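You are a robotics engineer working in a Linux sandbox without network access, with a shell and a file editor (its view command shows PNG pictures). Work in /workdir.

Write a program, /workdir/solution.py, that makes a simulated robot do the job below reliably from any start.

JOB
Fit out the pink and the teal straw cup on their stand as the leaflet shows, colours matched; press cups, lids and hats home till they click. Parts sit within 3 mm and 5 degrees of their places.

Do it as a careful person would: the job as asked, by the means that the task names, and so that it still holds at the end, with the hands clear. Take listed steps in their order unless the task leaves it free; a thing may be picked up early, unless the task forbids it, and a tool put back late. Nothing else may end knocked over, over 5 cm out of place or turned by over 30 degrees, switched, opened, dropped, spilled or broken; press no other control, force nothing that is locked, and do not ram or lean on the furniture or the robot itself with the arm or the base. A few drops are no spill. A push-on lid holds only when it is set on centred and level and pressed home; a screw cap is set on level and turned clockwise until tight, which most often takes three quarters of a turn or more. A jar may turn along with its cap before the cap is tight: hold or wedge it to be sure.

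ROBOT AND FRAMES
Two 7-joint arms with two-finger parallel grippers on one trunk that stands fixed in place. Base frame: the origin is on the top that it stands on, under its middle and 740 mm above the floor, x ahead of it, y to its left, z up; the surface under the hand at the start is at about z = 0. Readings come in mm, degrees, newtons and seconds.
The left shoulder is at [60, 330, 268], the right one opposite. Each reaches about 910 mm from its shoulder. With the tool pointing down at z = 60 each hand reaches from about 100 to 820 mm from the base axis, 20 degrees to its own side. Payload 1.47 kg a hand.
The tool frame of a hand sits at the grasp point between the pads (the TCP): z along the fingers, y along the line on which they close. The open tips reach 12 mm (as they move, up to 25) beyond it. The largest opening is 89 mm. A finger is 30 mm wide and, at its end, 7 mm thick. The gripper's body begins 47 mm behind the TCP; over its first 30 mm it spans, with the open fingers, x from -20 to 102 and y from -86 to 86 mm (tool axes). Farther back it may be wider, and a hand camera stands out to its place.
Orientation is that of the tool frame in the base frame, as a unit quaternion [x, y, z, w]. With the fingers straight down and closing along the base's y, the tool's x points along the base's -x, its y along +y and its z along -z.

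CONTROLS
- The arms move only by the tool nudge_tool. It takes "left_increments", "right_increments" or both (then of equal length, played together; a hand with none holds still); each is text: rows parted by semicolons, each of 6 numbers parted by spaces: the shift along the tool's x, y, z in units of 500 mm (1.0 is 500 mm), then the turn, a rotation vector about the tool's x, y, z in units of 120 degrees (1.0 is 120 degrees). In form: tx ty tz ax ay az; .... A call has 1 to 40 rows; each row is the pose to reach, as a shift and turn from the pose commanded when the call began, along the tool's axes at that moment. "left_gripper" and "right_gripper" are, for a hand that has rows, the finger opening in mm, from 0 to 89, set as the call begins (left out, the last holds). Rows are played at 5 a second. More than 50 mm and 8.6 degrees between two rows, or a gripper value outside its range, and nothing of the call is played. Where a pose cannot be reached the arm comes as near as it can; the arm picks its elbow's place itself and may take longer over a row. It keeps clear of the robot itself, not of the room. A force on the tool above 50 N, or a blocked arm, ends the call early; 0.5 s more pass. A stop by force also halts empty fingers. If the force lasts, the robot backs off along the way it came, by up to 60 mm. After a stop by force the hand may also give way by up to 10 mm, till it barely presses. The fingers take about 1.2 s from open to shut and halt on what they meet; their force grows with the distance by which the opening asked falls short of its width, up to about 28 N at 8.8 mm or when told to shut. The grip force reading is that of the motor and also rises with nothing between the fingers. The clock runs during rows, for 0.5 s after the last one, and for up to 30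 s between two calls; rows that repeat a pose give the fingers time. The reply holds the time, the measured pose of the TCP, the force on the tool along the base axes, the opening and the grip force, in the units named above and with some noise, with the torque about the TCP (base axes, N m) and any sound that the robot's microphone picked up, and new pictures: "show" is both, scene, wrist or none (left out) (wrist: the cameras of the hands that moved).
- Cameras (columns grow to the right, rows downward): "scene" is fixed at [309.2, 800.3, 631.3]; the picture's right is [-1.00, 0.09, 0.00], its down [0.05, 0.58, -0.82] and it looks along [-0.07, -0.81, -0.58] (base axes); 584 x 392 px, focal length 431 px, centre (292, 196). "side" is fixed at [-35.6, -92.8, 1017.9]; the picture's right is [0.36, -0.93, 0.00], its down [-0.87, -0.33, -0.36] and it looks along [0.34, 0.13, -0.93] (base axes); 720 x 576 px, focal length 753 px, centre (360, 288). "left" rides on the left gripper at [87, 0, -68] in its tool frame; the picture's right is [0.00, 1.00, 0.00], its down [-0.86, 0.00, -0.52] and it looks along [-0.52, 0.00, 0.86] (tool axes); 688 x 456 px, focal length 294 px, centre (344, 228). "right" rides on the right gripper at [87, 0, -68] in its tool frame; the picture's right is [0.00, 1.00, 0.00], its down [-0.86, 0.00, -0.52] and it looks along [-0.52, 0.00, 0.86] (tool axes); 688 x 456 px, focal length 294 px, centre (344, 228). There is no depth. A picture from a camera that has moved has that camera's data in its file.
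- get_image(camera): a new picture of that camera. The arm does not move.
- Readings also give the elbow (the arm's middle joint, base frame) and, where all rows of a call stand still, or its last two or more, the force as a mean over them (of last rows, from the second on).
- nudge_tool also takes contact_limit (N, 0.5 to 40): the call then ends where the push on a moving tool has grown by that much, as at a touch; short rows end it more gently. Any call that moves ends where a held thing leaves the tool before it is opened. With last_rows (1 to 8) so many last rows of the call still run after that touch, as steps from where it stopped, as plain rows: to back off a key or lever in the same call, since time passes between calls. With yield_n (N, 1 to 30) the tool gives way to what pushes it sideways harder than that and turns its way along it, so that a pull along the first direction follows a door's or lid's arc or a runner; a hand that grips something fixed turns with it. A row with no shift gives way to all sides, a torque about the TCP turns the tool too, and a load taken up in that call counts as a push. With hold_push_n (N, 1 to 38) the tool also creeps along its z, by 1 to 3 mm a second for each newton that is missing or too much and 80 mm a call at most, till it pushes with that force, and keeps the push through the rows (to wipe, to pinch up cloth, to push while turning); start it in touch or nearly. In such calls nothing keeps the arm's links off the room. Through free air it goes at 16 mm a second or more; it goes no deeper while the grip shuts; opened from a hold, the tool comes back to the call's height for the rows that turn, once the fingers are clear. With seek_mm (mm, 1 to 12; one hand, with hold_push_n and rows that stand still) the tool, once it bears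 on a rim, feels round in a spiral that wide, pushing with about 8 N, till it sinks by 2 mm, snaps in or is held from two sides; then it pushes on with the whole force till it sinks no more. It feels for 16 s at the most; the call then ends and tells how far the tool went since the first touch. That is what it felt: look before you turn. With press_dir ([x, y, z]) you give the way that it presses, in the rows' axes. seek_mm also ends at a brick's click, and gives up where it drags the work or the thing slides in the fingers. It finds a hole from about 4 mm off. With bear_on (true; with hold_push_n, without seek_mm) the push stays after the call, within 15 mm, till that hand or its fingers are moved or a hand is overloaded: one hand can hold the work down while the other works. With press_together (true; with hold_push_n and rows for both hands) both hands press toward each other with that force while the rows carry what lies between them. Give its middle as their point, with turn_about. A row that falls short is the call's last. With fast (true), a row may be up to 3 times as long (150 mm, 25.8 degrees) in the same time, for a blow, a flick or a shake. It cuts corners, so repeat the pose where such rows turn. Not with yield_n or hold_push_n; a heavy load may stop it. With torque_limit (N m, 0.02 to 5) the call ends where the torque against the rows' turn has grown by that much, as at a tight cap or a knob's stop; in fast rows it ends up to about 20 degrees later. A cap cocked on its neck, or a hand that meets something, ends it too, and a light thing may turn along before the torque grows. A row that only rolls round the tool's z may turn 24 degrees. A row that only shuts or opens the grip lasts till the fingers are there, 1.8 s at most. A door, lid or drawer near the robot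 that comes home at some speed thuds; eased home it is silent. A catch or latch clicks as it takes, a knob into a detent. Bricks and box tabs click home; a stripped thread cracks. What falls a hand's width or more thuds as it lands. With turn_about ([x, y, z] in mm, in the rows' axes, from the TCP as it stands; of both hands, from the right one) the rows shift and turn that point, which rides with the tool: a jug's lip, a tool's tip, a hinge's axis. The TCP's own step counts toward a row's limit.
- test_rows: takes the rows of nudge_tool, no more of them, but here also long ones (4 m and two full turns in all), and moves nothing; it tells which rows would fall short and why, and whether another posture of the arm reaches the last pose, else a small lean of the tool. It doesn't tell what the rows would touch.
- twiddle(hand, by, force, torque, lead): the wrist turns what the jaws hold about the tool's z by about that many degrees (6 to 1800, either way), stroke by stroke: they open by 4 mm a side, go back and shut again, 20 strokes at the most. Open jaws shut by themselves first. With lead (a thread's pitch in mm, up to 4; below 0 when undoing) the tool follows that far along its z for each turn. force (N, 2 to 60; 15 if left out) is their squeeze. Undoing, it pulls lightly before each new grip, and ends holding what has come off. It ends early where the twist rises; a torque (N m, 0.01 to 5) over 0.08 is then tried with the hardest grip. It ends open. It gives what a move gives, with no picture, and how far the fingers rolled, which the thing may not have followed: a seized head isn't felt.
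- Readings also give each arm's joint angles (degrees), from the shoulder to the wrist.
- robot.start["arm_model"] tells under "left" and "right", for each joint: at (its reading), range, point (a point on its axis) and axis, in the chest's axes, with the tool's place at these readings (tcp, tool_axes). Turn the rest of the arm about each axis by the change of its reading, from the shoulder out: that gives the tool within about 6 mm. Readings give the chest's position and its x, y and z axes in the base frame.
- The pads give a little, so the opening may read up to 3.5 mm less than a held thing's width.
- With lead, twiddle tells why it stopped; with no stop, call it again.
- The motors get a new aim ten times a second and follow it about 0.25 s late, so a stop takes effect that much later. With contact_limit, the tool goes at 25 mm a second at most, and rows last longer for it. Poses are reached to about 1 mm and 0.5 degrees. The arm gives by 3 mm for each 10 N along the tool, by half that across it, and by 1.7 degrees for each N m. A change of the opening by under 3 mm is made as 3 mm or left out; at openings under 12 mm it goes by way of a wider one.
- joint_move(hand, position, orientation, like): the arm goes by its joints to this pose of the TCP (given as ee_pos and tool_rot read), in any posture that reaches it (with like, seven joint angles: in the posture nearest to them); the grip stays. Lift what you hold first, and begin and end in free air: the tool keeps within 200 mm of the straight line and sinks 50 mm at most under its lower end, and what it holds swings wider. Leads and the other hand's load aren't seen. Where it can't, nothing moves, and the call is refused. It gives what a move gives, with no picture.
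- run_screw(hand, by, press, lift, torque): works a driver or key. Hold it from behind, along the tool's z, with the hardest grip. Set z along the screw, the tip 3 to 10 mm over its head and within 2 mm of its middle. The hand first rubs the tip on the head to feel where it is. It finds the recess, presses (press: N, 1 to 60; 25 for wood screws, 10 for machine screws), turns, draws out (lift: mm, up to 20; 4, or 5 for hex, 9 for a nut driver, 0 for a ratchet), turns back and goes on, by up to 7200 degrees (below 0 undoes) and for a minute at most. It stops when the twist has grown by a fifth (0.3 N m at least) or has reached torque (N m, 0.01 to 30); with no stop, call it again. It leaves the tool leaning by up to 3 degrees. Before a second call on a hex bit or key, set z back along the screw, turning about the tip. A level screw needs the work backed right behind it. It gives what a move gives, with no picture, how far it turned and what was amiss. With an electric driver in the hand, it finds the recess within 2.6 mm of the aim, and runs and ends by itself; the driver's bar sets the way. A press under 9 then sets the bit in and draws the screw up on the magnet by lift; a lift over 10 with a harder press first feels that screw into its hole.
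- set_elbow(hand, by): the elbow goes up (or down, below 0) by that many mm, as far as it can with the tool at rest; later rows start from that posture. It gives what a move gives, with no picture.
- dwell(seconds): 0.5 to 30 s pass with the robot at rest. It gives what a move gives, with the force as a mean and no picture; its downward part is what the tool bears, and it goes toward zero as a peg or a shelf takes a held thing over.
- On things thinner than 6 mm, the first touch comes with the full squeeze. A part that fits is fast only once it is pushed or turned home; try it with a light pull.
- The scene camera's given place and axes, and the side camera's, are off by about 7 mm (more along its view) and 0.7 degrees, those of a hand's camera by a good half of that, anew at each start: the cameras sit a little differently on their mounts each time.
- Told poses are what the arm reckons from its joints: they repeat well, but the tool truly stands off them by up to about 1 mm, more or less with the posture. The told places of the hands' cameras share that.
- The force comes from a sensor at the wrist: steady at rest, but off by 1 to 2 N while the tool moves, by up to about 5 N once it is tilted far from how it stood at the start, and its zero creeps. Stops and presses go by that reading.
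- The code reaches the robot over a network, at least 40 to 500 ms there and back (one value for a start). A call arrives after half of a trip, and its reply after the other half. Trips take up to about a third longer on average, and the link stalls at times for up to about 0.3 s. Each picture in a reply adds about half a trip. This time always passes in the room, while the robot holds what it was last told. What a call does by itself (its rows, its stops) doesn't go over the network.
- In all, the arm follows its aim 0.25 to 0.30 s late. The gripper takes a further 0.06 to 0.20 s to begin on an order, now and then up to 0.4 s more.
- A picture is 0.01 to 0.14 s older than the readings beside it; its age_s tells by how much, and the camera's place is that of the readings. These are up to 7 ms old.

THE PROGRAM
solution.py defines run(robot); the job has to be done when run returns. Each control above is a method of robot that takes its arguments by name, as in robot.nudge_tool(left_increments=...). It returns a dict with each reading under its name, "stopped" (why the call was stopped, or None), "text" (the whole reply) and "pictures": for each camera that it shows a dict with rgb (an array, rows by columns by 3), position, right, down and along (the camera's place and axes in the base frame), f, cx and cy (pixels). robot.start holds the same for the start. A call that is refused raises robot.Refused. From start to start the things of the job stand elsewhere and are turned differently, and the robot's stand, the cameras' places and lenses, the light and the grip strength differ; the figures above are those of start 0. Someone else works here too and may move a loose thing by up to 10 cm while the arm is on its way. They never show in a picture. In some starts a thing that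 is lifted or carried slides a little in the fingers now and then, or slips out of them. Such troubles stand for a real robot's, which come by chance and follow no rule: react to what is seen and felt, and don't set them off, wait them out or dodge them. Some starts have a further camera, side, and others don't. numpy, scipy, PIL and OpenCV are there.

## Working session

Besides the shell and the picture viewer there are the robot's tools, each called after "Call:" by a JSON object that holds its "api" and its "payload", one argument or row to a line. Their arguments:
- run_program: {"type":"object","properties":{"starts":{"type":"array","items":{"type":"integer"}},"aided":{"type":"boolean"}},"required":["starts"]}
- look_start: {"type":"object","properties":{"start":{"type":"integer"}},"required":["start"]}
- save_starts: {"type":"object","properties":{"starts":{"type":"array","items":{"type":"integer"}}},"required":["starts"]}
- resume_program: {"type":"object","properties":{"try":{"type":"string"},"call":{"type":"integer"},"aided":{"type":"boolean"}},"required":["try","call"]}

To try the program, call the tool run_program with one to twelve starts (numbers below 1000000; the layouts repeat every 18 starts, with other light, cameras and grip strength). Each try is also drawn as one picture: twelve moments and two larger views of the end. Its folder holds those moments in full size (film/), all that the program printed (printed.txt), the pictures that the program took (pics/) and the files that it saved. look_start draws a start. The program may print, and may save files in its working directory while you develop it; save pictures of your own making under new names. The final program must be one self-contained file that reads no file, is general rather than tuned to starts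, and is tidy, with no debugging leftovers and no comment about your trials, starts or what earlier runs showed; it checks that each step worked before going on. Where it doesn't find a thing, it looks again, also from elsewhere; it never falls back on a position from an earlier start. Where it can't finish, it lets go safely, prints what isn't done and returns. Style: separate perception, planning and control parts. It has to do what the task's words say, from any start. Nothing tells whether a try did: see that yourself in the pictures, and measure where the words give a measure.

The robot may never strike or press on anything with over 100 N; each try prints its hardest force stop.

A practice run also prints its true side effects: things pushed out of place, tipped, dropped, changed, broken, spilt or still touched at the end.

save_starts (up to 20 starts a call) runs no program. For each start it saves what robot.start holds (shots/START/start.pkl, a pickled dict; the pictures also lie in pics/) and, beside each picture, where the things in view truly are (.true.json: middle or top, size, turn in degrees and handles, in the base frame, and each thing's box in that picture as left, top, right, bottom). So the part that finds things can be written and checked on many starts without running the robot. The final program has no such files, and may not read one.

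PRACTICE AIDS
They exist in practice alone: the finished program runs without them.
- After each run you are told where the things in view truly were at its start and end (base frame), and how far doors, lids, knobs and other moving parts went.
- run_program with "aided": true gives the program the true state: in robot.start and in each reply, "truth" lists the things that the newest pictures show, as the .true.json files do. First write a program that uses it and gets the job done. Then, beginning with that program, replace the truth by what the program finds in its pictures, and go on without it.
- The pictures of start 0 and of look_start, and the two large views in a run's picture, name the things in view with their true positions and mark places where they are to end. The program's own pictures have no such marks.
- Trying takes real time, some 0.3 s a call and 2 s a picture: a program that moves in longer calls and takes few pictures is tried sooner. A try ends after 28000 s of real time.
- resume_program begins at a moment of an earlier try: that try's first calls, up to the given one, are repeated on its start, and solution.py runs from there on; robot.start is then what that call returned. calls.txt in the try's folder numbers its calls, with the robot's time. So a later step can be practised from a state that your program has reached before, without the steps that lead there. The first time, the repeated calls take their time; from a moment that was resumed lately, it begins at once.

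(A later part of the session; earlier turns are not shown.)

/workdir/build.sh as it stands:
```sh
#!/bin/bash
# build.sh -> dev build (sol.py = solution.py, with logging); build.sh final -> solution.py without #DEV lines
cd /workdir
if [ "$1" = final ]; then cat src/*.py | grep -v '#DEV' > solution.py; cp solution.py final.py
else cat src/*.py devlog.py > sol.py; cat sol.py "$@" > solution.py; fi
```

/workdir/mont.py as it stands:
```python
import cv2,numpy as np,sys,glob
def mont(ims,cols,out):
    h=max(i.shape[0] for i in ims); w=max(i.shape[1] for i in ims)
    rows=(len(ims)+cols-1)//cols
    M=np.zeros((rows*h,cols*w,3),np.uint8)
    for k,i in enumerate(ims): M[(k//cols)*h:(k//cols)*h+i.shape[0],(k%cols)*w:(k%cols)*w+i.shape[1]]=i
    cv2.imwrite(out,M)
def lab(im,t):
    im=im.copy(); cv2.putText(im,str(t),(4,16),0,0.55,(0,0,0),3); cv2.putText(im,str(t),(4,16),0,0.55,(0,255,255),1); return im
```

```bash
cd /workdir; cat src/45_search.py
```

```text
# =====================================================================================
# Perception: finding things
# =====================================================================================

# Shares of a thing's edges that have to be found.
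CLICKED_SUPPORT, LEAST_SUPPORT, FIRM_SUPPORT, GOOD_SUPPORT = 0.15, 0.28, 0.3, 0.42


def material_maps(view):
    """For each material, how surely each pixel shows it. Where the picture is burnt out,
    white is kept neutral, and wood, whose red burns out first, may be paler."""
    rgb = np.minimum(view.rgb, 255 * view.lens.gains.min())
    light, pale = rgb.mean(2), rgb.min(2)
    tint = rgb @ TINT / (light + 15)
    burnt = ramp(rgb[..., 0] / (255 * view.lens.gains.min()), 0.96, 0.99)
    warmth = (rgb[..., 0] - rgb[..., 2]) / (light + 15) * (1 + 1.5 * burnt)
    neutral = ramp((rgb.max(2) - pale) / (light + 15), 0.32, 0.18)
    ground = cv2.morphologyEx(pale, cv2.MORPH_OPEN, np.ones((19, 19), np.uint8))
    return {PINK: ramp(tint, 0.12, 0.28), TEAL: ramp(tint, -0.1, -0.24),
            WHITE: neutral * ramp((pale - ground) / (ground + 20), 0.12, 0.3),
            WOOD: ramp(warmth, 0.25, 0.42) * ramp(np.abs(tint), 0.2, 0.1),
            STEEL: neutral * ramp(light / np.median(light), 0.75, 0.55)}


def covered(view, solids, grow=2):
    """The pixels that these solids, each given with its pose, cover."""
    mask = np.zeros(view.size[::-1], np.uint8)
    for solid, pose in solids:
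        pixels, depth = view.project(apply(pose, solid.skin))
        for band in range(len(pixels) - 1):
            corners = pixels[band:band + 2][depth[band:band + 2] > 20]
            if len(corners) > 2:
                cv2.fillConvexPoly(mask, cv2.convexHull(np.round(corners).astype(np.int32)), 1)
    return cv2.dilate(mask, np.ones((2 * grow + 1,) * 2, np.uint8)) > 0


def robot_mask(view):
    mask = np.zeros(view.size[::-1], np.uint8)
    pixels, depth = view.project(view.screens[:, :3])
    radii = (view.screens[:, 3] + 2.5) * view.focal / depth
    for pixel, radius in zip(pixels[depth > 20], radii[depth > 20]):
        cv2.circle(mask, np.round(pixel).astype(int), int(radius * 1.15), 1, -1)
    return mask > 0


class Hull:
    """For cells of the room over the table, how well the views agree on a material there.
    What the known things cover in a picture counts neither for nor against."""

    CELL = np.array([2.5, 2.5, 4.0])

    def __init__(self, views, known, low=(90, -640), high=(640, 680)):
        self.views, self.known = views, known
        self.low = np.array([*low, 2.0])
        self.counts = np.ceil((np.array([*high, 176.0]) - self.low) / self.CELL).astype(int)
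        self.maps = [{material: image.astype(np.float16)
                      for material, image in material_maps(view).items()} for view in views]
        self.volumes = {}

    def volume(self, materials):
        """The agreement from 0 to 255, indexed by z, y and x."""
        if materials not in self.volumes:
            images = [self.evidence(view, maps, materials)
                      for view, maps in zip(self.views, self.maps)]
            self.volumes[materials] = np.zeros(self.counts[::-1], np.uint8)
            for level, sheet in enumerate(self.volumes[materials]):
                sums = sum(self.laid_out(*pair, level) for pair in zip(self.views, images))
                share, witnesses = sums[..., 0] / (sums[..., 1] + 1e-3), sums[..., 1]
                sheet[:] = 255 * share ** 2 * ramp(witnesses, -0.6, min(len(images), 2.5))
        return self.volumes[materials]

    def evidence(self, view, maps, materials):
        """Two layers: where a view shows one of the materials, and where it could show one."""
        solids = [(solid, thing.pose) for thing in self.known for solid in thing.shape.solids
                  if not (thing.name == 'board' or thing.name == 'stand'
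                          and solid.materials[0] == WHITE and materials != (WHITE,))]
        clear = ~(robot_mask(view) | covered(view, solids))
        shown = np.max([maps[each] for each in materials], 0)
        return np.dstack([shown * clear, clear]).astype(np.float32)

    def laid_out(self, view, image, level):
        camera = view.camera
        plane = np.array([X * self.CELL[0], Y * self.CELL[1],
                          self.low + Z * level * self.CELL[2] - camera[:3, 3]]).T
        lens = np.array([[view.focal, 0, view.centre[0]], [0, view.focal, view.centre[1]], Z])
        mapping = lens @ camera[:3, :3].T @ plane
        sheet = cv2.warpPerspective(image, mapping, self.counts[:2],
                                    flags=cv2.INTER_LINEAR | cv2.WARP_INVERSE_MAP)
        depth = mapping[2, 0] * np.arange(self.counts[0]) + mapping[2, 2]
        return sheet * (depth + mapping[2, 1] * np.arange(self.counts[1])[:, None] > 40)[..., None]

    def match(self, template, pose, stride):
        """The best places for a template with this pose over the origin: (score, pose) each."""
        steps = np.array([1, self.counts[0], self.counts[0] * self.counts[1]])
        cells = [np.round((apply(pose, points) - Z * self.low[2]) / self.CELL).astype(int)
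                 for _, _, points in template]
        for part in cells:
            part[:, 2] = np.clip(part[:, 2], 0, self.counts[2] - 1)
        volume = self.volume(template[0][0])
        places = []
        for x, y, z in cells[0][:3]:
            rows, columns = np.nonzero(volume[z] > 25)
            places.append(((columns - x) // stride + (rows - y) // stride * steps[1]) * stride)
        places = np.unique(np.concatenate(places))
        scores = sum(weight / 255 * self.volume(materials).take(places[:, None] + part @ steps,
                                                                mode='clip').mean(1)
                     for (materials, weight, _), part in zip(template, cells))
        found = []
        rows, columns = np.divmod(places, steps[1])
        spots = (np.c_[columns, rows, 0 * rows] * self.CELL + self.low) * [1, 1, 0]
        while len(found) < 3 and len(places) and scores.max() > 0.08:
            best = scores.argmax()
            found.append((scores[best], moved(pose, spots[best])))
            scores[np.linalg.norm(spots - spots[best], axis=1) < 15] = 0
        return found


@lru_cache(maxsize=None)
def template_of(kind, tilt, colour):
    """Sets of points in and beside a thing at rest: (materials, weight, points) for each."""
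    shape, lean = kind.shape, turn(X, tilt)
    random = np.random.default_rng(0)
    near = shape.edges.point[random.integers(len(shape.edges.point), size=15000)]
    points = np.vstack([random.uniform(shape.low - 8, shape.high + 8, (15000, 3)),
                        near + random.normal(0, 3, near.shape)])
    points = points[np.sort(np.unique(np.floor(points / 1.5), axis=0, return_index=True)[1])]
    points = random.permutation(points)
    distances = shape.distance(points)
    inside, beside = points[distances < -0.3], points[(distances > 3) & (distances < 7)]
    shadow = cKDTree(apply(lean, points[distances < 0])[:, :2])
    standing = apply(lean, beside)
    beside = beside[(shadow.query(standing[:, :2])[0] > 3.5)
                    & (standing[:, 2] > np.median(apply(lean, inside)[:, 2]) - 3)][:60]
    made = shape.edges.materials[cKDTree(shape.edges.point).query(inside)[1], 0]
    if kind.name == 'stand':
        from_seat = np.hypot(np.abs(points[:, 0]) - SEAT_OFFSETS[TEAL], points[:, 1])
        within = points[(distances > 3) & (from_seat < 26) & (np.abs(points[:, 2] - 21) < 4)]
        return ([((each,), 0.5, inside[made == each][:40]) for each in (PINK, TEAL)]
                + [((PINK, TEAL), -1.0, within[:40])])
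    if kind.name == 'board':
        rim = inside[(np.abs(inside[:, :2]).max(1) > 108) & (inside[:, 2] < BOARD_TOP)]
        outside = random.uniform(-140, 140, (600, 3)) * [1, 1, 0] + Z * BOARD_TOP
        return [((WOOD,), 1.0, rim[:70]),
                ((WOOD,), -1.0, outside[np.abs(outside).max(1) > 128][:70])]
    if kind.name == 'charm':
        return [((WHITE,), 1.0, inside[:60]), ((WHITE,), -0.7, beside)]
    if kind.name == 'cup' and tilt == 0:
        mouth = points[(np.hypot(*points.T[:2]) < 22) & (np.abs(points[:, 2] - 112) < 4)]
        around = points[(np.abs(np.hypot(*points.T[:2]) - 30) < 2) & (points[:, 2] > 108)]
        return [((colour,), 0.4, mouth[:30] * [0.5, 0.5, 1] - Z * random.uniform(25, 70, (30, 1))),
                ((STEEL, WHITE), 1.0, mouth[:50]), ((STEEL, WHITE), -0.7, around[:50])]
    if kind.name == 'cup':
        return [((colour,), 1.0, inside[inside[:, 2] < 95][:80] * [0.85, 0.85, 1]),
                ((colour,), -0.7, beside), ((colour,), -0.3, inside[inside[:, 2] > 100][:20])]
    if kind.name == 'hat':
        return [((colour,), 0.6, inside[(made == PAINT) & (inside[:, 2] > 8)][:40]),
                ((colour, WHITE, STEEL), 0.5, inside[:50]),
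                ((WHITE,), 0.6, inside[made == WHITE][:40]), ((colour, WHITE), -1.0, beside)]
    return [((colour,), 1.0, inside[made == PAINT][:70]), ((colour,), -1.0, beside)]


def rest_poses(kind, tilt, height):
    """The poses over the origin at which a thing rests with this tilt."""
    lean = turn(X, tilt)
    points = apply(lean, kind.shape.edges.point)
    middle = (points.min(0) + points.max(0)) / 2
    period = 360 if tilt % 180 else kind.period
    step = np.clip(np.degrees(5.0 / np.abs(points - middle)[:, :2].max()), 3, 20)
    count = max(1, int(np.ceil(period / step)))
    return (turn(Z, np.arange(count) * period / count)
            @ shift(-middle[0], -middle[1], height - points[:, 2].min()) @ lean)


def views_of(point, views, count):
    """The nearest views that show a point."""
    showing = [view for view in views if view.inside(view.project(point[None])[0], 10)[0]]
    return sorted(showing, key=lambda view: np.linalg.norm(view.camera[:3, 3] - point))[:count]


def likely_poses(kind, colour, hull, tilt, height, count):
    """The poses at one kind of rest that agree best with the hull, unlike one another."""
    template = template_of(kind, tilt, colour)
    stride = 2 if kind.name in ('board', 'cup') else 1
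    matches = sorted((match for pose in rest_poses(kind, tilt, height)
                      for match in hull.match(template, pose, stride)), key=lambda match: -match[0])
    chosen, middle = [], [kind.shape.middle]
    for score, pose in matches:
        alike = sum(np.linalg.norm(apply(other, middle) - apply(pose, middle)) < 15
                    and degrees_between(other[:3, 2], pose[:3, 2]) < 30 for other in chosen)
        if alike < (3 if kind.name == 'charm' else 1) and score > 0.5 * matches[0][0]:
            chosen.append(pose)
        if len(chosen) == count:
            break
    return chosen


def turned_over(thing, height):
    """The motion that turns a thing end for end about the point at this height on its axis."""
    pivot = level_y(thing.pose) @ shift(z=height)
    return pivot @ turn(X, 180) @ inverse(pivot)


def reversals(thing):
    """Motions after which a part looks much as before, yet differs in its edges: end for end
    if it lies on its side, and upside down if it is a lid."""
    edges, lying = thing.shape.edges, abs(thing.pose[2, 2]) < 0.2
    heights = edges.point[np.isin(edges.materials, (PAINT, GLITTER)).any(1), 2]
    if thing.name == 'boot' or not len(heights) or not (lying or thing.name == 'lid'):
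        return []
    centres = [(heights.min() + heights.max()) / 2] + [LID_RIM] * (thing.name == 'lid')
    return [turned_over(thing, centre) for centre in centres]


def candidates(kind, colour, hull, known, rests):
    """Things of a kind whose edges the pictures bear out: a list of (merit, thing)."""
    offers = []
    for tilt, height in rests:
        usual = (tilt, height) in kind.rests
        count = 9 if kind.name == 'charm' and tilt == 0 else 3 if usual else 2
        for pose in likely_poses(kind, colour, hull, tilt, height, count):
            thing = Thing(kind.name, kind.shape, pose, colour)
            views = views_of(thing.middle, hull.views, 5)
            if not views:
                continue
            lean = 1 if (kind.name, tilt) == ('straw', 0) else 5
            found = fit_widely(belief(thing, 4, 2, lean, 10, pivot=kind.shape.middle),
                               reversals(thing), views, known)
            if found.support > (LEAST_SUPPORT if usual else FIRM_SUPPORT) and found.count > 25:
                merit = found.merit / len(views) ** 0.3
                offers.append((merit * (0.85 if tilt == 180 else 1.0), thing))
    return offers


def recognise(wanted, hull, known, rests_of=lambda kind: kind.rests):
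    """Finds things, given as (name, colour), that might be taken for one another."""
    offers = [(merit, (name, colour), thing) for name, colour in set(wanted) for merit, thing
              in candidates(KINDS[name], colour, hull, known, rests_of(KINDS[name]))]
    found, wanted = [], list(wanted)
    for _, want, thing in sorted(offers, key=lambda offer: -offer[0]):
        if want in wanted and not any(overlap(thing, other) for other in found + known):
            found.append(thing)
            wanted.remove(want)
    return found


def overlap(first, second):
    """Whether two things run too far into each other for both to be where they seem."""
    if first.name == 'cup' and second.name not in ('board', 'stand'):
        first, second = second, first
    points = apply(inverse(second.pose) @ first.pose, first.shape.surface(4.0))
    depths = (FILLED_CUP if second.name == 'cup' else second.shape).distance(points)
    if second.name in ('board', 'stand') and first.name != second.name:
        return np.mean(depths < -3) > 0.15
    return (np.mean(depths < -3) > 0.15 or np.mean(depths < 1.5) > 0.3
            or np.linalg.norm(first.middle - second.middle) < 14)


def find_leaflet(views):
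    """The leaflet is the leaning sheet whose outline has the pale side within."""
    pale = [np.where(robot_mask(view), np.nan, np.log(view.rgb.min(2) + 10)) for view in views]

    def brighter_within(poses, points, inward):
        steps = []
        for view, image in zip(views, pale):
            outside, inside = (view.sample(image, apply(poses, points + side * inward))
                               for side in (-4.0, 3.0))
            paper = inside > np.nanmedian(image) - 0.1
            steps.append(np.clip(inside - outside, -0.1, 0.2 * paper))
        return (np.nansum(steps, 0) / (np.isfinite(steps).sum(0) + 0.5)).sum(1)

    foot = np.linspace((0, -205, 0), (0, 205, 0), 24)
    sides = [np.linspace((10, y, 0), (290, y, 0), 16) for y in (-210, 210)]
    leans = turn(Z, np.arange(-24, 25)) @ turn(Y, -LEAFLET_LEAN)
    poses = np.array([shift(x, y) @ lean for lean in leans
                      for x in range(390, 620, 3) for y in range(-300, 301, 100)])
    poses = poses[np.argsort(-brighter_within(poses, foot, X))[:60]]
    poses = np.vstack([poses @ shift(y=aside) for aside in range(-90, 91, 4)])
    scores = (brighter_within(poses, foot, X) + brighter_within(poses, sides[0], Y)
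              + brighter_within(poses, sides[1], -Y))
    leaflet = Thing('leaflet', LEAFLET, poses[scores.argmax()])
    return leaflet if scores.max() > 2.5 else None


def find_right_wall(views):
    """The y of the line along which the table meets the wall, or None if it does not show."""
    ys, steps = np.arange(-760.0, -460.0, 2), []
    points = np.stack(np.broadcast_arrays(np.arange(120.0, 480.0, 4)[:, None], ys, 0.0), -1)
    for view in views:
        image = np.where(robot_mask(view), np.nan, np.log(view.rgb.mean(2) + 10))
        light = view.sample(image, points)
        steps.append(light[:, 4:] - light[:, :-4])
    steps = np.ma.masked_invalid(np.vstack(steps))
    strengths = np.abs(np.ma.median(steps, 0).filled(0)) * (steps.count(0) > 60)
    return ys[strengths.argmax() + 2] if strengths.max() > 0.15 else None


def calibrate_on_fingers(view):
    """Finds where a hand's camera sits from how it sees that hand's open fingers."""
    own = copy(view)
    own.screens = view.screens[:0]
    tips = Thing('fingers', OPEN_FINGER_TIPS, view.tool)
    contour = contour_of(tips, own, [tips])
    offsets = np.array(list(product(np.arange(-12, 12.1, 1.2), np.arange(-12, 12.1, 1.2),
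                                    range(-15, 22, 3))))
    points = apply(view.tool, contour.points) - (offsets @ view.camera[:3, :3].T)[:, None]
    pixels = view.project(points)[0].astype(np.float32)
    light = np.minimum(cv2.GaussianBlur(view.rgb.max(2), (0, 0), 1.5), 100)
    outside, inside = (cv2.remap(light, pixels + side * contour.across.astype(np.float32), None,
                                 cv2.INTER_LINEAR, borderMode=cv2.BORDER_REPLICATE)
                       for side in (-3, 3))
    view.lens.error = view.lens.error @ shift(*offsets[(outside - inside).mean(1).argmax()])
    held_fast = replace(belief(tips, 0.05, 0.1, 0.05, 0.05), views=[own])
    fit([held_fast], [], (), (5, 4, 3, 2, 2), [view.lens])
    return held_fast


def calibrate(things, views, finger_beliefs):
    """Fits the things and the lenses together. Stand and boards lie flat on the table."""
    beliefs = [belief(thing, 3, 1.5, 1 if thing.name == 'straw' else 4, 5) for thing in things]
    for each, thing in zip(beliefs, things):
        each.views = views_of(thing.middle, views, 8)
        if thing.name in ('stand', 'board'):
            each.pose = shift(*thing.pose[:2, 3]) @ turn(Z, heading(thing.pose))
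            each.firmness = belief(thing, 5, 0.4, 0.05, 3).firmness
    fit(beliefs + finger_beliefs, views, (), (7, 5, 3.5, 2.5, 1.5, 1.5),
        list(dict.fromkeys(view.lens for view in views)))


def seat_board(board, things):
    """Gives a board the model of its side, turned so that straw and charm are on their holders."""
    def misfit(option):
        holders = apply(option.pose, [solid.centre for solid in option.shape.solids[2:]])
        misses = [min([60.0] + [np.linalg.norm((thing.middle - holder)[:2])
                                for thing in things if thing.name == name])
                  for name, holder in zip(('straw', 'charm'), holders)]
        return sum(misses) + abs(heading(option.pose)) / 20

    options = [Thing('board', shape, board.pose @ quarter, colour)
               for colour, shape in BOARDS.items() for quarter in turn(Z, np.arange(4) * 90)]
    return min(options, key=misfit)


def seat_straw(straw, boards):
    """A straw is hard to place from above; one that stands by a holder stands in it."""
    for board in boards:
        holder = board.pose @ shift(*board.shape.solids[2].centre[:2], BOARD_TOP)
        if np.linalg.norm(straw.middle - apply(holder, [STRAW.middle])[0]) < 20:
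            straw.pose = holder


SEARCH_ROUNDS = [('board',), ('cup', 'ring', 'boot', 'lid'), ('straw', 'hat', 'charm')]


def find_parts(wanted, views, known):
    """Looks for the wanted (name, colour) pairs, the large things first."""
    found = []
    for names in SEARCH_ROUNDS:
        in_round = [want for want in wanted if want[0] in names]
        if in_round:
            found += recognise(in_round, Hull(views, known + found), known + found)
    return found


def find_strays(wanted, views, known):
    """Looks for parts that have fallen: in any lean onto the table or the stand, or onto a lid."""
    def any_lean(_):
        return product(range(0, 181, 15), (LOOSE, STAND_TOP))

    def on_a_lid(kind):
        return [(tilt, LID_TOP) for tilt, _ in kind.rests]

    wanted = [want for want in wanted if KINDS[want[0]].mate]
    return (recognise(wanted, Hull(views, known), known, any_lean)
            or recognise(wanted, Hull(views, []), known, on_a_lid))


def find_stand(views, known):
    """Each view is tried alone, since the lenses are not yet known well enough to pair them."""
    kind = KINDS['stand']
    offers = [offer for view in views
              for offer in candidates(kind, None, Hull([view], known), known, kind.rests)]
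    return max(offers, key=lambda offer: offer[0])[1] if offers else None
```

```bash
cd /workdir; cat src/80_job.py
```

```text
# =====================================================================================
# The job
# =====================================================================================

COLOURS = (PINK, TEAL)
WANTED = [('board', None)] * 2 + [(kind.name, None if kind.name == 'charm' else colour)
                                  for kind in PARTS for colour in COLOURS]
TOURS = (   # Which hand looks down from over which point.
    [('left', 380, 330), ('right', 290, -20), ('right', 400, -140), ('right', 280, -220),
     ('right', 380, -300), ('left', 280, 430), ('left', 290, 220), ('left', 400, 100)],
    [('right', 420, 30), ('right', 230, -110), ('right', 340, -200), ('right', 250, -340),
     ('right', 430, -350), ('left', 230, 90), ('left', 420, 220), ('left', 240, 330),
     ('left', 400, 470)])
WALL_MARGIN = 25.0
ATTEMPTS = 12
MOST_TURN = 115   # Degrees by which a part can be tipped over in one hold.
PRESS_FORCES = (26, 33, 38)
MOST_LEAN = 1.2   # Of a hat from the axis of its cup.


class Unfinished(Exception):
    """The job cannot be carried on."""


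class Job:
    def __init__(self, robot):
        self.robot, self.world, self.microphone = robot, World(), Microphone()
        left, right = (Arm(robot, side, self.microphone) for side in ('left', 'right'))
        self.left, self.right = Worker(self.world, left, right), Worker(self.world, right, left)
        self.workers = {'left': self.left, 'right': self.right}
        self.stand, self.stacks = None, {}
        self.tours = cycle(TOURS)

    def helper_of(self, worker):
        return self.right if worker is self.left else self.left

    def workers_near(self, point):
        """The workers that may reach for a point, the nearer first."""
        workers = [self.left, self.right] if point[1] > 20 else [self.right, self.left]
        return workers if abs(point[1]) < 260 else workers[:1]

    def holder(self):
        return next((each for each in self.workers.values() if each.arm.load is not None), None)

    def loose(self):
        """The parts that are neither fitted nor held."""
        fitted = [thing for stack in self.stacks.values() for thing in stack.values()]
        return [thing for kind in PARTS for thing in self.world.named(kind.name)
                if thing not in fitted and thing.grip is None]

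    # Finding things

    def tour(self, near=None):
        """Pictures from above: of the whole table, or of the part of it near a point."""
        stops = next(self.tours)
        if near is not None:
            nearest = sorted(stops, key=lambda stop: np.hypot(*(near[:2] - stop[1:])))[:5]
            stops = [stop for stop in stops if stop in nearest]
        views, holder = [], self.holder()
        for side, x, y in stops:
            worker = self.helper_of(holder) if holder else self.workers[side]
            try:
                worker.open_up()
                if self.stand is not None or abs(worker.other.pose[1, 3] - y) < 260:
                    self.helper_of(worker).park()
                views.append(worker.look_down(x, y))
            except NoWay:
                continue
        return views

    def survey(self):
        """Finds the room, the lenses, the stand and the parts."""
        world, links = self.world, self.right.arm.link_spheres()
        world.right_wall = min(world.right_wall, (links[:, 1] - links[:, 3]).min() - 5)
        views = [worker.arm.view(self.robot.start['pictures'][side], worker.other)
                 for side, worker in self.workers.items()]
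        fingers = [calibrate_on_fingers(view) for view in views]
        for _ in TOURS:
            views += self.tour()
            leaflet = find_leaflet(views)
            world.things = [leaflet] if leaflet else []
            central = sorted(views, key=lambda view: abs(view.camera[1, 3]))
            self.stand = find_stand(central[:3], world.things)
            if self.stand is not None:
                break
        else:
            raise Unfinished('the stand was not found')
        calibrate([self.stand], views, fingers)
        world.things.append(self.stand)
        self.stacks = {colour: {'stand': self.stand} for colour in COLOURS}
        found = self.search(views)
        calibrate([self.stand] + found, views, fingers)
        for thing in found + self.search(views):
            steady(thing)
        for _ in TOURS:
            if self.missing():
                self.review()
        wall = find_right_wall(views)
        note('wall', wall, world.right_wall)  #DEV
        if wall is not None:
            world.right_wall = min(world.right_wall, wall + WALL_MARGIN)
        world.safe_height = 125.0

    def missing(self):
        wanted = list(WANTED)
        for thing in self.world.things:
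            for want in ((thing.name, thing.colour), (thing.name, None)):
                if want in wanted:
                    wanted.remove(want)
                    break
        return wanted

    def search(self, views):
        """Looks in the views for all that the world lacks; what it finds."""
        wanted = self.missing()
        found = find_parts(wanted, views, self.world.things)
        found = [seat_board(thing, found + self.loose()) if thing.name == 'board' else thing
                 for thing in found]
        self.world.things += found
        for thing in found:
            if thing.name == 'straw':
                seat_straw(thing, self.world.named('board'))
        note('search', wanted if len(wanted) < 5 else len(wanted), *(found if len(found) < 5 else [len(found)]))  #DEV
        return found

    def review(self, near=None):
        """Looks the table over and finds again what is no longer where it was; the views."""
        views, things = self.tour(near), self.world.things
        if still_there(self.stand, views, things) is False:
            self.follow_stand(views)
        for part in self.loose():
            if still_there(part, views, things) is False:
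                things.remove(part)
        for thing in self.search(views):
            steady(thing)
        return views

    def follow_stand(self, views):
        carried_along = {thing for stack in self.stacks.values() for thing in stack.values()}
        found = find_stand(views, [each for each in self.world.things if each not in carried_along])
        if found is not None:
            still_there(found, views, [])
            motion = found.pose @ inverse(self.stand.pose)
            for thing in carried_along:
                thing.pose = motion @ thing.pose

    def lacks(self, kind, colour):
        return bool({(kind.name, colour), (kind.name, None)} & set(self.missing()))

    def inspect(self, kind, colour):
        """Views of a part's place from two sides."""
        stack, views = self.stacks[colour], []
        mouth = mouth_of(kind, colour, stack)
        for worker in sorted(self.workers.values(), key=lambda each: each.parked):
            other_eye = views[0].camera[:3, 3] if views else mouth + Z
            self.helper_of(worker).park()
            try:
                worker.open_up()
                worker.go(worker.planner.sidelong(mouth, other_eye, stack.values()))
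                views.append(worker.look())
            except NoWay:
                continue
        return views

    def look_in_place(self, kind, colour):
        """Looks whether a lost part has fallen into its place. If it sits right, it stays."""
        stack, things, clicked = self.stacks[colour], self.world.things, self.microphone.clicked
        views = self.inspect(kind, colour)
        if not views:
            return
        follow_stack(stack, views, things)
        place = place_of(kind, colour, stack)
        part = Thing(kind.name, kind.shape, place, colour)
        found = find_fallen_in(part, views, things)
        note('in place?', part, _true(part), found, clicked)  #DEV
        if found.support > (CLICKED_SUPPORT if clicked else GOOD_SUPPORT):
            things.append(part)
            if clicked or sits_right(part, nearest_turn(kind, place, part.pose)):
                stack[kind.name] = part
                square_up(stack)

    def recover(self, kind, colour):
        """Finds a part that is lost."""
        self.look_in_place(kind, colour)
        for _ in range(2 * len(TOURS)):
            if self.lacks(kind, colour):
                views = self.review()
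                strays = find_strays(self.missing(), views, self.world.things)
                note('strays', *strays)  #DEV
                self.world.things += strays
        if self.lacks(kind, colour):
            raise Unfinished(f'the {kind.name} was not found')

    def part_for(self, kind, colour):
        """The loose part for a step; of two alike, the one on that colour's side."""
        parts = [part for part in self.loose()
                 if part.name == kind.name and (part.colour == colour or kind.name == 'charm')]
        return min(parts, key=lambda part: part.pose[1, 3] * (1 if colour == PINK else -1))

    # Taking a part

    def plan_take(self, part, kind, colour, shunned):
        """Which arm takes the part and how, and whether it can bring it straight to its place.
        If not, the part is first put down anew: in a better pose, or at least on a freer spot."""
        if not kind.period:
            part.pose = level_y(part.pose)
        workers = self.workers_near(part.middle)
        places = turns_of(kind, place_of(kind, colour, self.stacks[colour]))
        options = [(worker, places, kind.entry, kind.pinches) for worker in workers]
        options += [(worker, goals, 0, kind.pinches) for worker in workers
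                    for goals in resting_places(self.world, part, worker.arm.side)]
        options += [(worker, as_it_lies(self.world, part, worker.arm.side), 0,
                     makeshift_pinches(part)) for worker in workers]
        plans = []
        for worker, goals, entry, pinches in options:
            if degrees_between(goals[:, :3, 2], part.pose[:3, 2]).min() > MOST_TURN:
                continue
            self.helper_of(worker).park()
            grasp = best_grasp([GraspPlanner(worker.planner, part, pinch, goals, entry)
                                for pinch in pinches], shunned)
            if grasp is not None:
                plans.append((worker, grasp, goals is places))
                if grasp.cost < RISKY - 4 * len(shunned):
                    break
        return min(plans, key=lambda plan: plan[1].cost, default=None)

    def make_room(self, part):
        """Looks again at a part that cannot be taken, and pushes it clear if it is low."""
        self.review(part.middle)
        if part not in self.world.things or part.middle[2] > 50:
            return
        for worker in self.workers_near(part.middle):
            self.helper_of(worker).park()
            try:
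                worker.shove(part)
            except NoWay:
                continue
            self.world.things.remove(part)
            self.review(part.middle)
            return

    def take(self, kind, colour, shunned):
        """Takes the part for a step; whether it is held so that it can be fitted."""
        part = self.part_for(kind, colour)
        plan = self.plan_take(part, kind, colour, shunned)
        if plan is None:
            self.make_room(part)
            raise NoWay(f'no way to take the {kind.name}')
        worker, grasp, direct = plan
        note_grasp(part, grasp, direct)  #DEV
        planned = part.pose
        shunned.append(grasp)
        worker.open_up(grasp.opening)
        worker.travel([grasp.way])
        views = [worker.look()]
        self.check_round(part, views)
        if not worker.arm.can_follow([grasp.way.tool, planned @ grasp.hold]):
            self.make_room(part)
            raise NoWay(f'the {part.name} is out of reach')
        worker.descend(grasp.way)
        views.append(worker.look())
        verdicts = {still_there(part, each, self.world.things) for each in (views[1:], views)}
        if False in verdicts or True not in verdicts:
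            self.review(part.middle)
            raise Mishap(f'the {part.name} is not seen where it was')
        change = twist_between(planned @ grasp.hold, part.pose @ grasp.hold)
        if np.linalg.norm(change[:3]) > 5 or np.linalg.norm(change[3:]) > np.radians(8):
            shunned.pop()
            raise Mishap(f'the {part.name} has moved')
        self.microphone.clicked = False
        worker.seize(part, grasp)
        shunned.clear()
        return direct

    def check_round(self, part, views):
        """Makes sure that the things near a part are still where the plan has them."""
        for thing in [self.stand] + self.loose():
            if (np.linalg.norm(thing.middle - part.middle) < 220
                    and still_there(thing, views, self.world.things, 0.17) is False):
                self.review(thing.middle)
                raise Mishap(f'the {thing.name} is not where it was')

    def put_down(self, worker):
        """Puts the held part down where it can be taken again."""
        arm, part = worker.arm, worker.arm.load
        self.helper_of(worker).park()
        worker.rise()
        views = [worker.look()]
        follow_slide(part, arm.pose, arm.width, worker.pinch, views, self.world.things)
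        way = worker.travel(worker.ways_to_rest())
        worker.descend(way)
        worker.check_load()
        rest = moved(way.tool @ part.grip, -Z * HOVER)
        arm.feel(moved(way.tool, -Z * (HOVER + 6)), TOUCH, 3)
        worker.let_go()
        part.pose = rest

    # Fitting it

    def deliver(self, worker, kind, colour):
        """Brings the held part to its place, fits it and lets go."""
        arm, part, stack = worker.arm, worker.arm.load, self.stacks[colour]
        self.helper_of(worker).park()
        goals = turns_of(kind, place_of(kind, colour, stack))
        way = worker.travel(worker.deliveries(goals, kind.entry))
        worker.check_load()
        view, glimpsed = worker.look(), replace(part)
        follow_slide(glimpsed, arm.pose, arm.width, worker.pinch, [view],
                     [each for each in self.world.things if each is not part])
        if still_there(replace(self.stand), [view], [each for each in self.world.things
                                                     if each is not self.stand], 0.17) is False:
            self.review(self.stand.middle)
            raise Mishap('the stand is not where it was')
        slid = (way.tool @ part.grip - way.tool @ glimpsed.grip)[2, 3]
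        worker.descend(replace(way, tool=moved(way.tool, Z * max(slid, 0))))
        watchers = self.post_watch(worker, kind, colour)
        for last_try in (False, True):
            goal = self.line_up(watchers, kind, colour)
            if worker.insert(kind, goal, last_try):
                break
        else:
            raise Mishap(f'the {kind.name} does not go in')
        worker.let_go()
        part.pose = goal
        self.check_fitted(part, colour, [each.look() for each in watchers])
        stack[kind.name] = part
        square_up(stack)

    def post_watch(self, worker, kind, colour):
        """Sends the free hand to look at a fit from the side; the workers that see it then."""
        stack, helper, arm = self.stacks[colour], self.helper_of(worker), worker.arm
        depth = 0 if arm.load is None else kind.entry + HOVER
        arm.stroke = np.linspace(-depth, max((worker.high_pose() - arm.aim)[2, 3], 50 - depth), 5)
        try:
            helper.open_up()
            helper.go(helper.planner.sidelong(mouth_of(kind, colour, stack),
                                              (arm.pose @ CAMERA_MOUNT)[:3, 3], stack.values()))
            return [worker, helper]
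        except NoWay:
            return [worker]
        finally:
            arm.stroke = (0,)

    def line_up(self, watchers, kind, colour):
        """Sees the held part and its mate together and brings it over its goal; that goal."""
        worker, stack = watchers[0], self.stacks[colour]
        arm, part = worker.arm, worker.arm.load
        for _ in range(3):
            views = [each.look() for each in watchers]
            worker.check_load()
            if not see_together(part, arm.pose, arm.width, worker.pinch, stack, views,
                                self.world.things):
                raise Mishap(f'the {kind.name} and its place are not as expected')
            goal = nearest_turn(kind, place_of(kind, colour, stack), part.pose)
            error = twist_between(part.pose, goal @ shift(z=kind.entry + HOVER))
            if np.linalg.norm(error[3:]) > np.radians(12):
                raise Mishap(f'the {kind.name} is held askew')
            if np.linalg.norm(error[:2]) < 4 and np.linalg.norm(error[3:]) < np.radians(3):
                break
            arm.glide(worker.tool_for(goal, kind.entry + HOVER), 8)
        return goal

    def check_fitted(self, part, colour, views):
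        """Raises a Mishap unless the views show the part at its place. One that has clicked
        only has to be seen there."""
        kind, stack, clicked = KINDS[part.name], self.stacks[colour], self.microphone.clicked
        follow_stack(stack, views, self.world.things)
        part.pose = place = nearest_turn(kind, place_of(kind, colour, stack), part.pose)
        found = find_fitted(part, views, self.world.things)
        note('result', part, _true(part), 'off', _tw(place, part.pose), found)  #DEV
        if found.refutes(CLICKED_SUPPORT if clicked else LEAST_SUPPORT):
            raise Mishap(f'the {kind.name} is not seen at its place')
        if not clicked and not sits_right(part, place):
            raise Mishap(f'the {kind.name} does not sit right')

    def press_home(self, kind, colour, force, turns=range(0, 360, 15)):
        """Presses a fitted part from above, with the nearest hand that can; that worker."""
        stack = self.stacks[colour]
        place = upright_place(kind, stack)
        for worker in sorted(self.workers.values(), key=lambda each: each.parked):
            self.helper_of(worker).park()
            try:
                worker.poise(kind, place, np.array(turns))
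            except NoWay:
                continue
            follow_stack(stack, [worker.look()], self.world.things)
            worker.press(kind, upright_place(kind, stack), force)
            return worker
        raise NoWay(f'no way to press the {kind.name}')

    def make_click(self, kind, colour):
        """Presses a part harder and harder till it clicks. If it never does, it is not fitted."""
        for force in PRESS_FORCES:
            if not self.microphone.clicked:
                self.press_home(kind, colour, force)
        if not self.microphone.clicked:
            del self.stacks[colour][kind.name]
            raise Mishap(f'the {kind.name} does not click')

    def straighten(self, colour):
        """Stands a leaning straw up. A pinch on its hat, from the side that it leans to,
        brings both onto the cup's axis."""
        stack, hat, things = self.stacks[colour], KINDS['hat'], self.world.things
        watchers = [each for each in self.workers.values() if not each.parked]
        for tries_left in range(3, -1, -1):
            views = [each.look() for each in watchers]
            (x, y), sure = find_lean(stack, views, things)
            if not sure:
                (x, y), _ = find_lean(stack, views + self.inspect(hat, colour), things)
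            stack['hat'].pose = moved(upright_place(hat, stack), (x, y, 0))
            note('lean', round(x, 1), round(y, 1), _true(stack['hat']), _true(stack['lid']), sure)  #DEV
            if np.hypot(x, y) < MOST_LEAN:
                return
            if tries_left:
                turns = np.degrees(np.arctan2(y, x)) + np.array([90, 270, 78, 102, 258, 282])
                with suppress(NoWay):
                    watchers = self.post_watch(self.press_home(hat, colour, 0, turns), hat, colour)
        print(f'The {COLOUR_NAMES[colour]} hat stays {np.hypot(x, y):.1f} mm off its axis.')

    # The steps

    def step(self, kind, colour):
        """Fits one part, looking and trying again after a mishap."""
        stack, shunned, failed_deliveries = self.stacks[colour], [], 0
        self.microphone.clicked, reason = False, f'the {kind.name} could not be taken well'
        for _ in range(ATTEMPTS):
            try:
                self.notice_slip()
                if self.lacks(kind, colour):
                    self.recover(kind, colour)
                if kind.name not in stack:
                    if self.holder() is None:
                        failed_deliveries = 0 if self.take(kind, colour, shunned) else 2
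                    if failed_deliveries >= 2:
                        self.put_down(self.holder())
                        continue
                    failed_deliveries += 1
                    self.deliver(self.holder(), kind, colour)
                if kind.purchase:
                    self.make_click(kind, colour)
                if kind.name == 'hat':
                    self.straighten(colour)
                return
            except (Mishap, NoWay, self.robot.Refused) as trouble:
                note('TROUBLE', repr(trouble))  #DEV
                print(f'Setback at the {COLOUR_NAMES[colour]} {kind.name}: {trouble}.')
                reason = trouble
        raise Unfinished(reason)

    def notice_slip(self):
        """A part that has left the fingers is lost."""
        worker = self.holder()
        if worker is not None and not worker.still_holds():
            self.world.things.remove(worker.arm.load)
            worker.forget_load()

    def clear_away(self):
        """Puts down what is held and takes the hands away from the work."""
        for worker in sorted(self.workers.values(), key=lambda each: each.arm.load is None):
            try:
                if worker.arm.load is not None and worker.still_holds():
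                    self.put_down(worker)
                worker.park()
            except Exception as trouble:
                note_trace()  #DEV
                print(f'While clearing away: {trouble}.')

    def work(self):
        steps = list(product(PARTS, COLOURS))
        try:
            self.survey()
            while steps:
                self.step(*steps[0])
                steps.pop(0)
        except Exception as trouble:
            note_trace()  #DEV
            left = ', '.join(f'{COLOUR_NAMES[colour]} {kind.name}' for kind, colour in steps)
            print(f'Stopped: {trouble}. Not done: {left}.')
        self.clear_away()


def run(robot):
    robot = Recorder(robot)  #DEV
    if guarded(Job(robot).work): return  #DEV
    Job(robot).work()
```

```bash
cd /workdir; ./build.sh; cat dv.py; cat fake.py; ls runs | tail -20; cat runs/042_start419/dev.txt | head -30 | cut -c1-200
```

```text
"""dev helpers"""
import pickle,cv2,numpy as np,time
import sol as M
from sol import *
from mont import *
KN={'boot':'BOOT','cup':'CUP','ring':'RING','lid':'LID','straw':'STRAW','charm':'CHARM','hat':'HAT','stand':'STAND'}
def load(path):
    st,log=pickle.load(open(path,'rb')); L={'left':Lens(),'right':Lens()}; V=[];T=[]
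    for l in log:
        p=l[2]; C=pose_of(Rotation.from_matrix(np.array([p['right'],p['down'],p['along']]).T).as_matrix(),p['position'])
        tool=l[4] if len(l)>4 else C@inverse(CAMERA_MOUNT)
        v=View(p,L[l[0]],tool,carried(tool,finger_spheres(l[1]))); v.raw=p['rgb']; v.side=l[0]; V.append(v)
        for t in l[3] or []:
            if not any(o['name']==t['name'] and np.linalg.norm(np.subtract(o['centre'],t['centre']))<30 for o in T): T.append(t)
    return st,V,T,L
def from_truth(t):
    k=t['name'].split()[-1]
    if k not in KN: return None
    sh=getattr(M,KN[k]); col=PINK if 'pink' in t['name'] else TEAL if 'teal' in t['name'] else None
    P=shift(*t['centre'])@turn(Z,t['yaw'])@turn(Y,t['tilt'])@shift(*-sh.middle)
    return Thing(k,sh,P,col)
def overlay(view,things,scene=None,box=None,zoom=4,edges=True,reach=2):
    im=cv2.cvtColor(view.raw if hasattr(view,'raw') else np.clip(view.rgb,0,255).astype(np.uint8),cv2.COLOR_RGB2BGR)
    if box is None: box=(0,0,im.shape[1],im.shape[0])
    x0,y0,x1,y1=[int(round(b)) for b in box]
    A=np.array([[zoom,0,-x0*zoom+(zoom-1)/2],[0,zoom,-y0*zoom+(zoom-1)/2]],float)
    out=cv2.warpAffine(im,A,(int((x1-x0)*zoom),int((y1-y0)*zoom)),flags=cv2.INTER_CUBIC)
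    for t in things:
        c=contour_of(t,view,scene or things)
        if not len(c.points): continue
        px=view.project(apply(t.pose,c.points))[0]; f,cl=find_edges(c,reach)
        for p,q,w in zip(px,f,cl):
            P=A@np.r_[p,1]; Q=A@np.r_[q,1]
            if edges and w>0.2: cv2.line(out,tuple((P*16).astype(int)),tuple((Q*16).astype(int)),(0,0,255),1,cv2.LINE_AA,4)
            cv2.circle(out,tuple((P*16).astype(int)),int(16*(0.9 if zoom>=2 else 0.5)),(0,255,255) if w>0.2 else (255,80,0),-1,cv2.LINE_AA,4)
    return out
def crop(view,t,scene,size=340,pad=1.15,**k):
    px=view.project(apply(t.pose,t.shape.edges.point))[0]; c=(px.min(0)+px.max(0))/2; r=max(int(np.ptp(px,axis=0).max()/2*pad),12)
    c=np.round(c); return overlay(view,[t],scene,(c[0]-r,c[1]-r,c[0]+r,c[1]+r),size/(2*r),**k)
def tw(a,b): return (twist_between(a,b)*[1,1,1,57.3,57.3,57.3]).round(2)
np.set_printoptions(suppress=True,linewidth=160)

def start_views(st,L):
    T={h:pose_of(Rotation.from_quat(st[h+"_tool_rot"]).as_matrix(),st[h+"_ee_pos"]) for h in L}
    return [View(st["pictures"][h],L[h],T[h],carried(T[h],finger_spheres(88.8))) for h in ("left","right")]
    return [View(st['pictures'][h],L[h],pose_of(Rotation.from_quat(st[h+'_tool_rot']).as_matrix(),st[h+'_ee_pos']),88.8) for h in ('left','right')]

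import glob
def run_views(run):
    d=glob.glob(f'runs/*{run}*')[0]; return d,{v['call']:dict(v,things=[('ring' if t[0]=='handles' else t[0],*t[1:]) for t in v['things']]) for v in pickle.load(open(d+'/views.pkl','rb'))}
def get_view(run,call,lenses=None):
    d,R=run_views(run); r=R[call]
    f=[x for x in sorted(glob.glob(f'{d}/pics/*.png'),key=lambda x:int(x.split('/')[-1].split('_')[0])) if '/000_' not in x][list(R).index(call)-len(R)]
    rgb=cv2.cvtColor(cv2.imread(f),cv2.COLOR_BGR2RGB)
    lens=Lens(r['error'] if lenses is None else lenses[r['side']],r['gains'])
    v=View({'rgb':rgb,'f':294.1,'cx':344.,'cy':228.},lens,r['tool'],r['screens']); v.raw=rgb; v.side=r['side']; v.truth=r['truth']
    things=[Thing(n,BOARDS[c] if n=='board' else LEAFLET if n=='leaflet' else KINDS[n].shape,p,c,g) for n,c,p,g in r['things']]
    return v,things
def pick(things,name,colour=None,near=None):
    c=[t for t in things if t.name==name and (colour is None or t.colour==colour)]
    return c[0] if near is None else min(c,key=lambda t:np.linalg.norm(t.middle-near))
def sheet(ims,cols=3):
    h=max(i.shape[0] for i in ims); w=max(i.shape[1] for i in ims)
    ims=[cv2.copyMakeBorder(i,0,h-i.shape[0],0,w-i.shape[1],cv2.BORDER_CONSTANT) for i in ims]
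    ims+= [0*ims[0]]*(-len(ims)%cols)
    return np.vstack([np.hstack(ims[k:k+cols]) for k in range(0,len(ims),cols)])
import pickle,numpy as np,sys,time
from scipy.spatial.transform import Rotation as Rot
class Fake:
    """kinematic stand-in"""
    class Refused(Exception): pass
    def __init__(s,i,M):
        s.M=M; s.start=pickle.load(open(f'shots/{i}/start.pkl','rb')); s.ch={h:M.Chain(s.start['arm_model'][h],s.start['chest position'],h) for h in('left','right')}
        s.q={h:s.ch[h].rest.copy() for h in s.ch}; s.w={h:88.7 for h in s.ch}; s.n=0
    def reply(s):
        s.n+=1; o={'text':'','stopped':None,'time':s.n}
        for h in s.ch:
            T=s.ch[h].tool(s.q[h])[0]; o[h+'_ee_pos']=T[:3,3]; o[h+'_tool_rot']=Rot.from_matrix(T[:3,:3]).as_quat(); o[h+'_joint angles']=np.degrees(s.q[h]); o[h+'_contact_force']=[0,0,0]; o[h+'_gripper_width']=s.w[h]
        return o
    def joint_move(s,hand,position,orientation,like): s.q[hand]=np.radians(like); return s.reply()
    def dwell(s,seconds): return s.reply()
    def get_image(s,camera): return {'pictures':s.start['pictures']}
    def nudge_tool(s,**k):
        for h in s.ch:
            if h+'_increments' in k:
                T=s.ch[h].tool(s.q[h])[0]
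                for row in k[h+'_increments'].split(';'):
                    r=np.array(row.split(),float); G=T@s.M.pose_of(Rot.from_rotvec(r[3:]*120,degrees=True).as_matrix(),r[:3]*500)
                    s.q[h]=s.ch[h].solve(s.q[h][None],G[None],10)[0][0]
                s.w[h]=k.get(h+'_gripper',s.w[h])
        return s.reply()
if __name__=='__main__':
    import solution as M
    for i in sys.argv[1:]:
        t=time.time(); M.run(Fake(int(i),M)); print('==',i,time.time()-t)
040_start399
040_start400
040_start401
040_start402
040_start405
040_start406
040_start407
040_start411
041_start414
041_start416
041_start419
041_start421
041_start422
041_start426
041_start427
041_start428
041_start430
041_start431
042_start419
042_start421
#1 ASTRAY left [15.0, -2.0, -30.0, 111.0, 14.0, 100.0, -150.0] [19.5, -1.9, -34.4, 111.4, 13.7, 100.1, -149.9]
#4 ASTRAY right [38.0, 5.0, 0.0, 102.0, 17.0, 95.0, -144.0] [44.9, 5.4, -7.1, 102.4, 17.7, 95.3, -144.3]
#13 ASTRAY right [19.0, 0.0, 0.0, 109.0, -13.0, 102.0, 154.0] [10.2, 0.2, 8.6, 109.1, -12.6, 101.5, 153.8]
#24 search 16 14
#24 search [('board', None), ('board', None)] <boardp [320.2, -205.1, 31.2] t0.2 h-6>
#45 ASTRAY left [27.0, 5.0, -30.0, 106.0, 23.0, 99.0, -139.0] [33.8, 5.1, -36.9, 105.8, 23.0, 99.4, -140.0]
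#53 still <stand [378.2, 100.7, 10.6] t0.1 h-92> <stand [378.2, 101.1, 10.9] t0.1 h-92> [0.67/1592]
#53 still <bootp [227.9, -108.1, 20.9] t0.0 h-5> <bootp [228.1, -107.3, 20.6] t0.0 h-5> [0.77/517]
#53 still <boott [216.1, 453.7, 16.4] t0.0 h-0> <boott [215.6, 453.2, 16.1] t0.1 h-0> [0.79/492]
#53 still <cupp [306.9, -253.2, 34.8] t90.0 h-83> <cupp [307.4, -252.7, 33.9] t89.1 h-83> [0.71/409]
#53 still <cupt [304.4, 395.3, 30.6] t90.0 h-1> <cupt [303.3, 395.0, 29.6] t89.6 h-1> [0.61/401]
#53 still <ringp [409.7, -164.1, 39.9] t0.0 h84> <ringp [410.2, -163.5, 39.9] t0.0 h85> [0.83/637]
#53 still <ringt [415.1, 331.2, 37.7] t0.0 h91> <ringt [414.3, 330.6, 37.5] t0.0 h91> [0.65/560]
#53 still <lidp [336.1, -163.9, 17.0] t0.0 h-21> <lidp [336.2, -163.4, 16.9] t0.0 h-21> [0.82/221]
#53 still <lidt [242.9, 267.8, 14.9] t3.6 h-21> <lidt [243.2, 267.6, 15.4] t4.6 h-22> [0.66/247]
#53 still <strawt [418.5, 472.8, 90.5] t0.4 h-9> <strawt [418.6, 471.5, 90.5] t0.4 h-9> [0.43/94]
#53 still <strawp [401.0, -303.8, 91.8] t0.4 h-8> <strawp [400.2, -303.4, 91.7] t0.3 h-8> [0.77/143]
#53 still <charm [230.2, -197.0, 21.1] t0.0 h25> <charm [230.4, -196.8, 21.0] t0.0 h24> [0.70/475]
#53 still <charm [238.6, 378.9, 19.0] t0.0 h31> <charm [238.2, 379.1, 19.0] t0.0 h31> [0.47/467]
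#53 still <hatp [205.3, -239.1, 15.6] t112.9 h75> <hatp [205.5, -238.6, 15.6] t113.5 h76> [0.61/169]
#53 still <hatt [412.3, 429.9, 10.4] t111.1 h148> <hatt [411.5, 429.3, 10.8] t109.3 h149> [0.56/181]
#53 search [('board', None)]
#54 ASTRAY left [15.0, -1.0, 0.0, 111.0, -14.0, 100.0, 151.0] [29.9, -1.8, -14.2, 111.5, -14.8, 100.4, 151.3]
#64 ASTRAY right [-32.0, -25.0, 30.0, 129.0, 24.0, 100.0, -159.0] [-27.8, -24.7, 26.6, 129.4, 23.7, 99.1, -158.0]
#79 still <stand [378.2, 101.1, 12.5] t0.0 h-92> <stand [378.4, 101.0, 11.5] t0.0 h-92> [0.58/1445]
#79 still <bootp [228.1, -107.3, 20.9] t0.0 h-5> <bootp [228.2, -107.8, 20.8] t0.0 h-5> [0.80/477]
#79 still <boott [215.6, 453.2, 16.1] t0.0 h-0> <boott [215.4, 454.7, 15.8] t0.1 h-0> [0.75/479]
#79 still <cupp [307.4, -252.7, 34.8] t90.0 h-83> <cupp [307.5, -252.7, 34.3] t89.7 h-84> [0.64/374]
#79 still <cupt [303.3, 395.0, 29.6] t90.0 h-1> <cupt [304.3, 396.4, 29.8] t89.8 h-2> [0.64/383]
#79 still <ringp [410.2, -163.5, 39.9] t0.0 h85> <ringp [410.1, -163.5, 39.9] t0.0 h85> [0.81/600]
```

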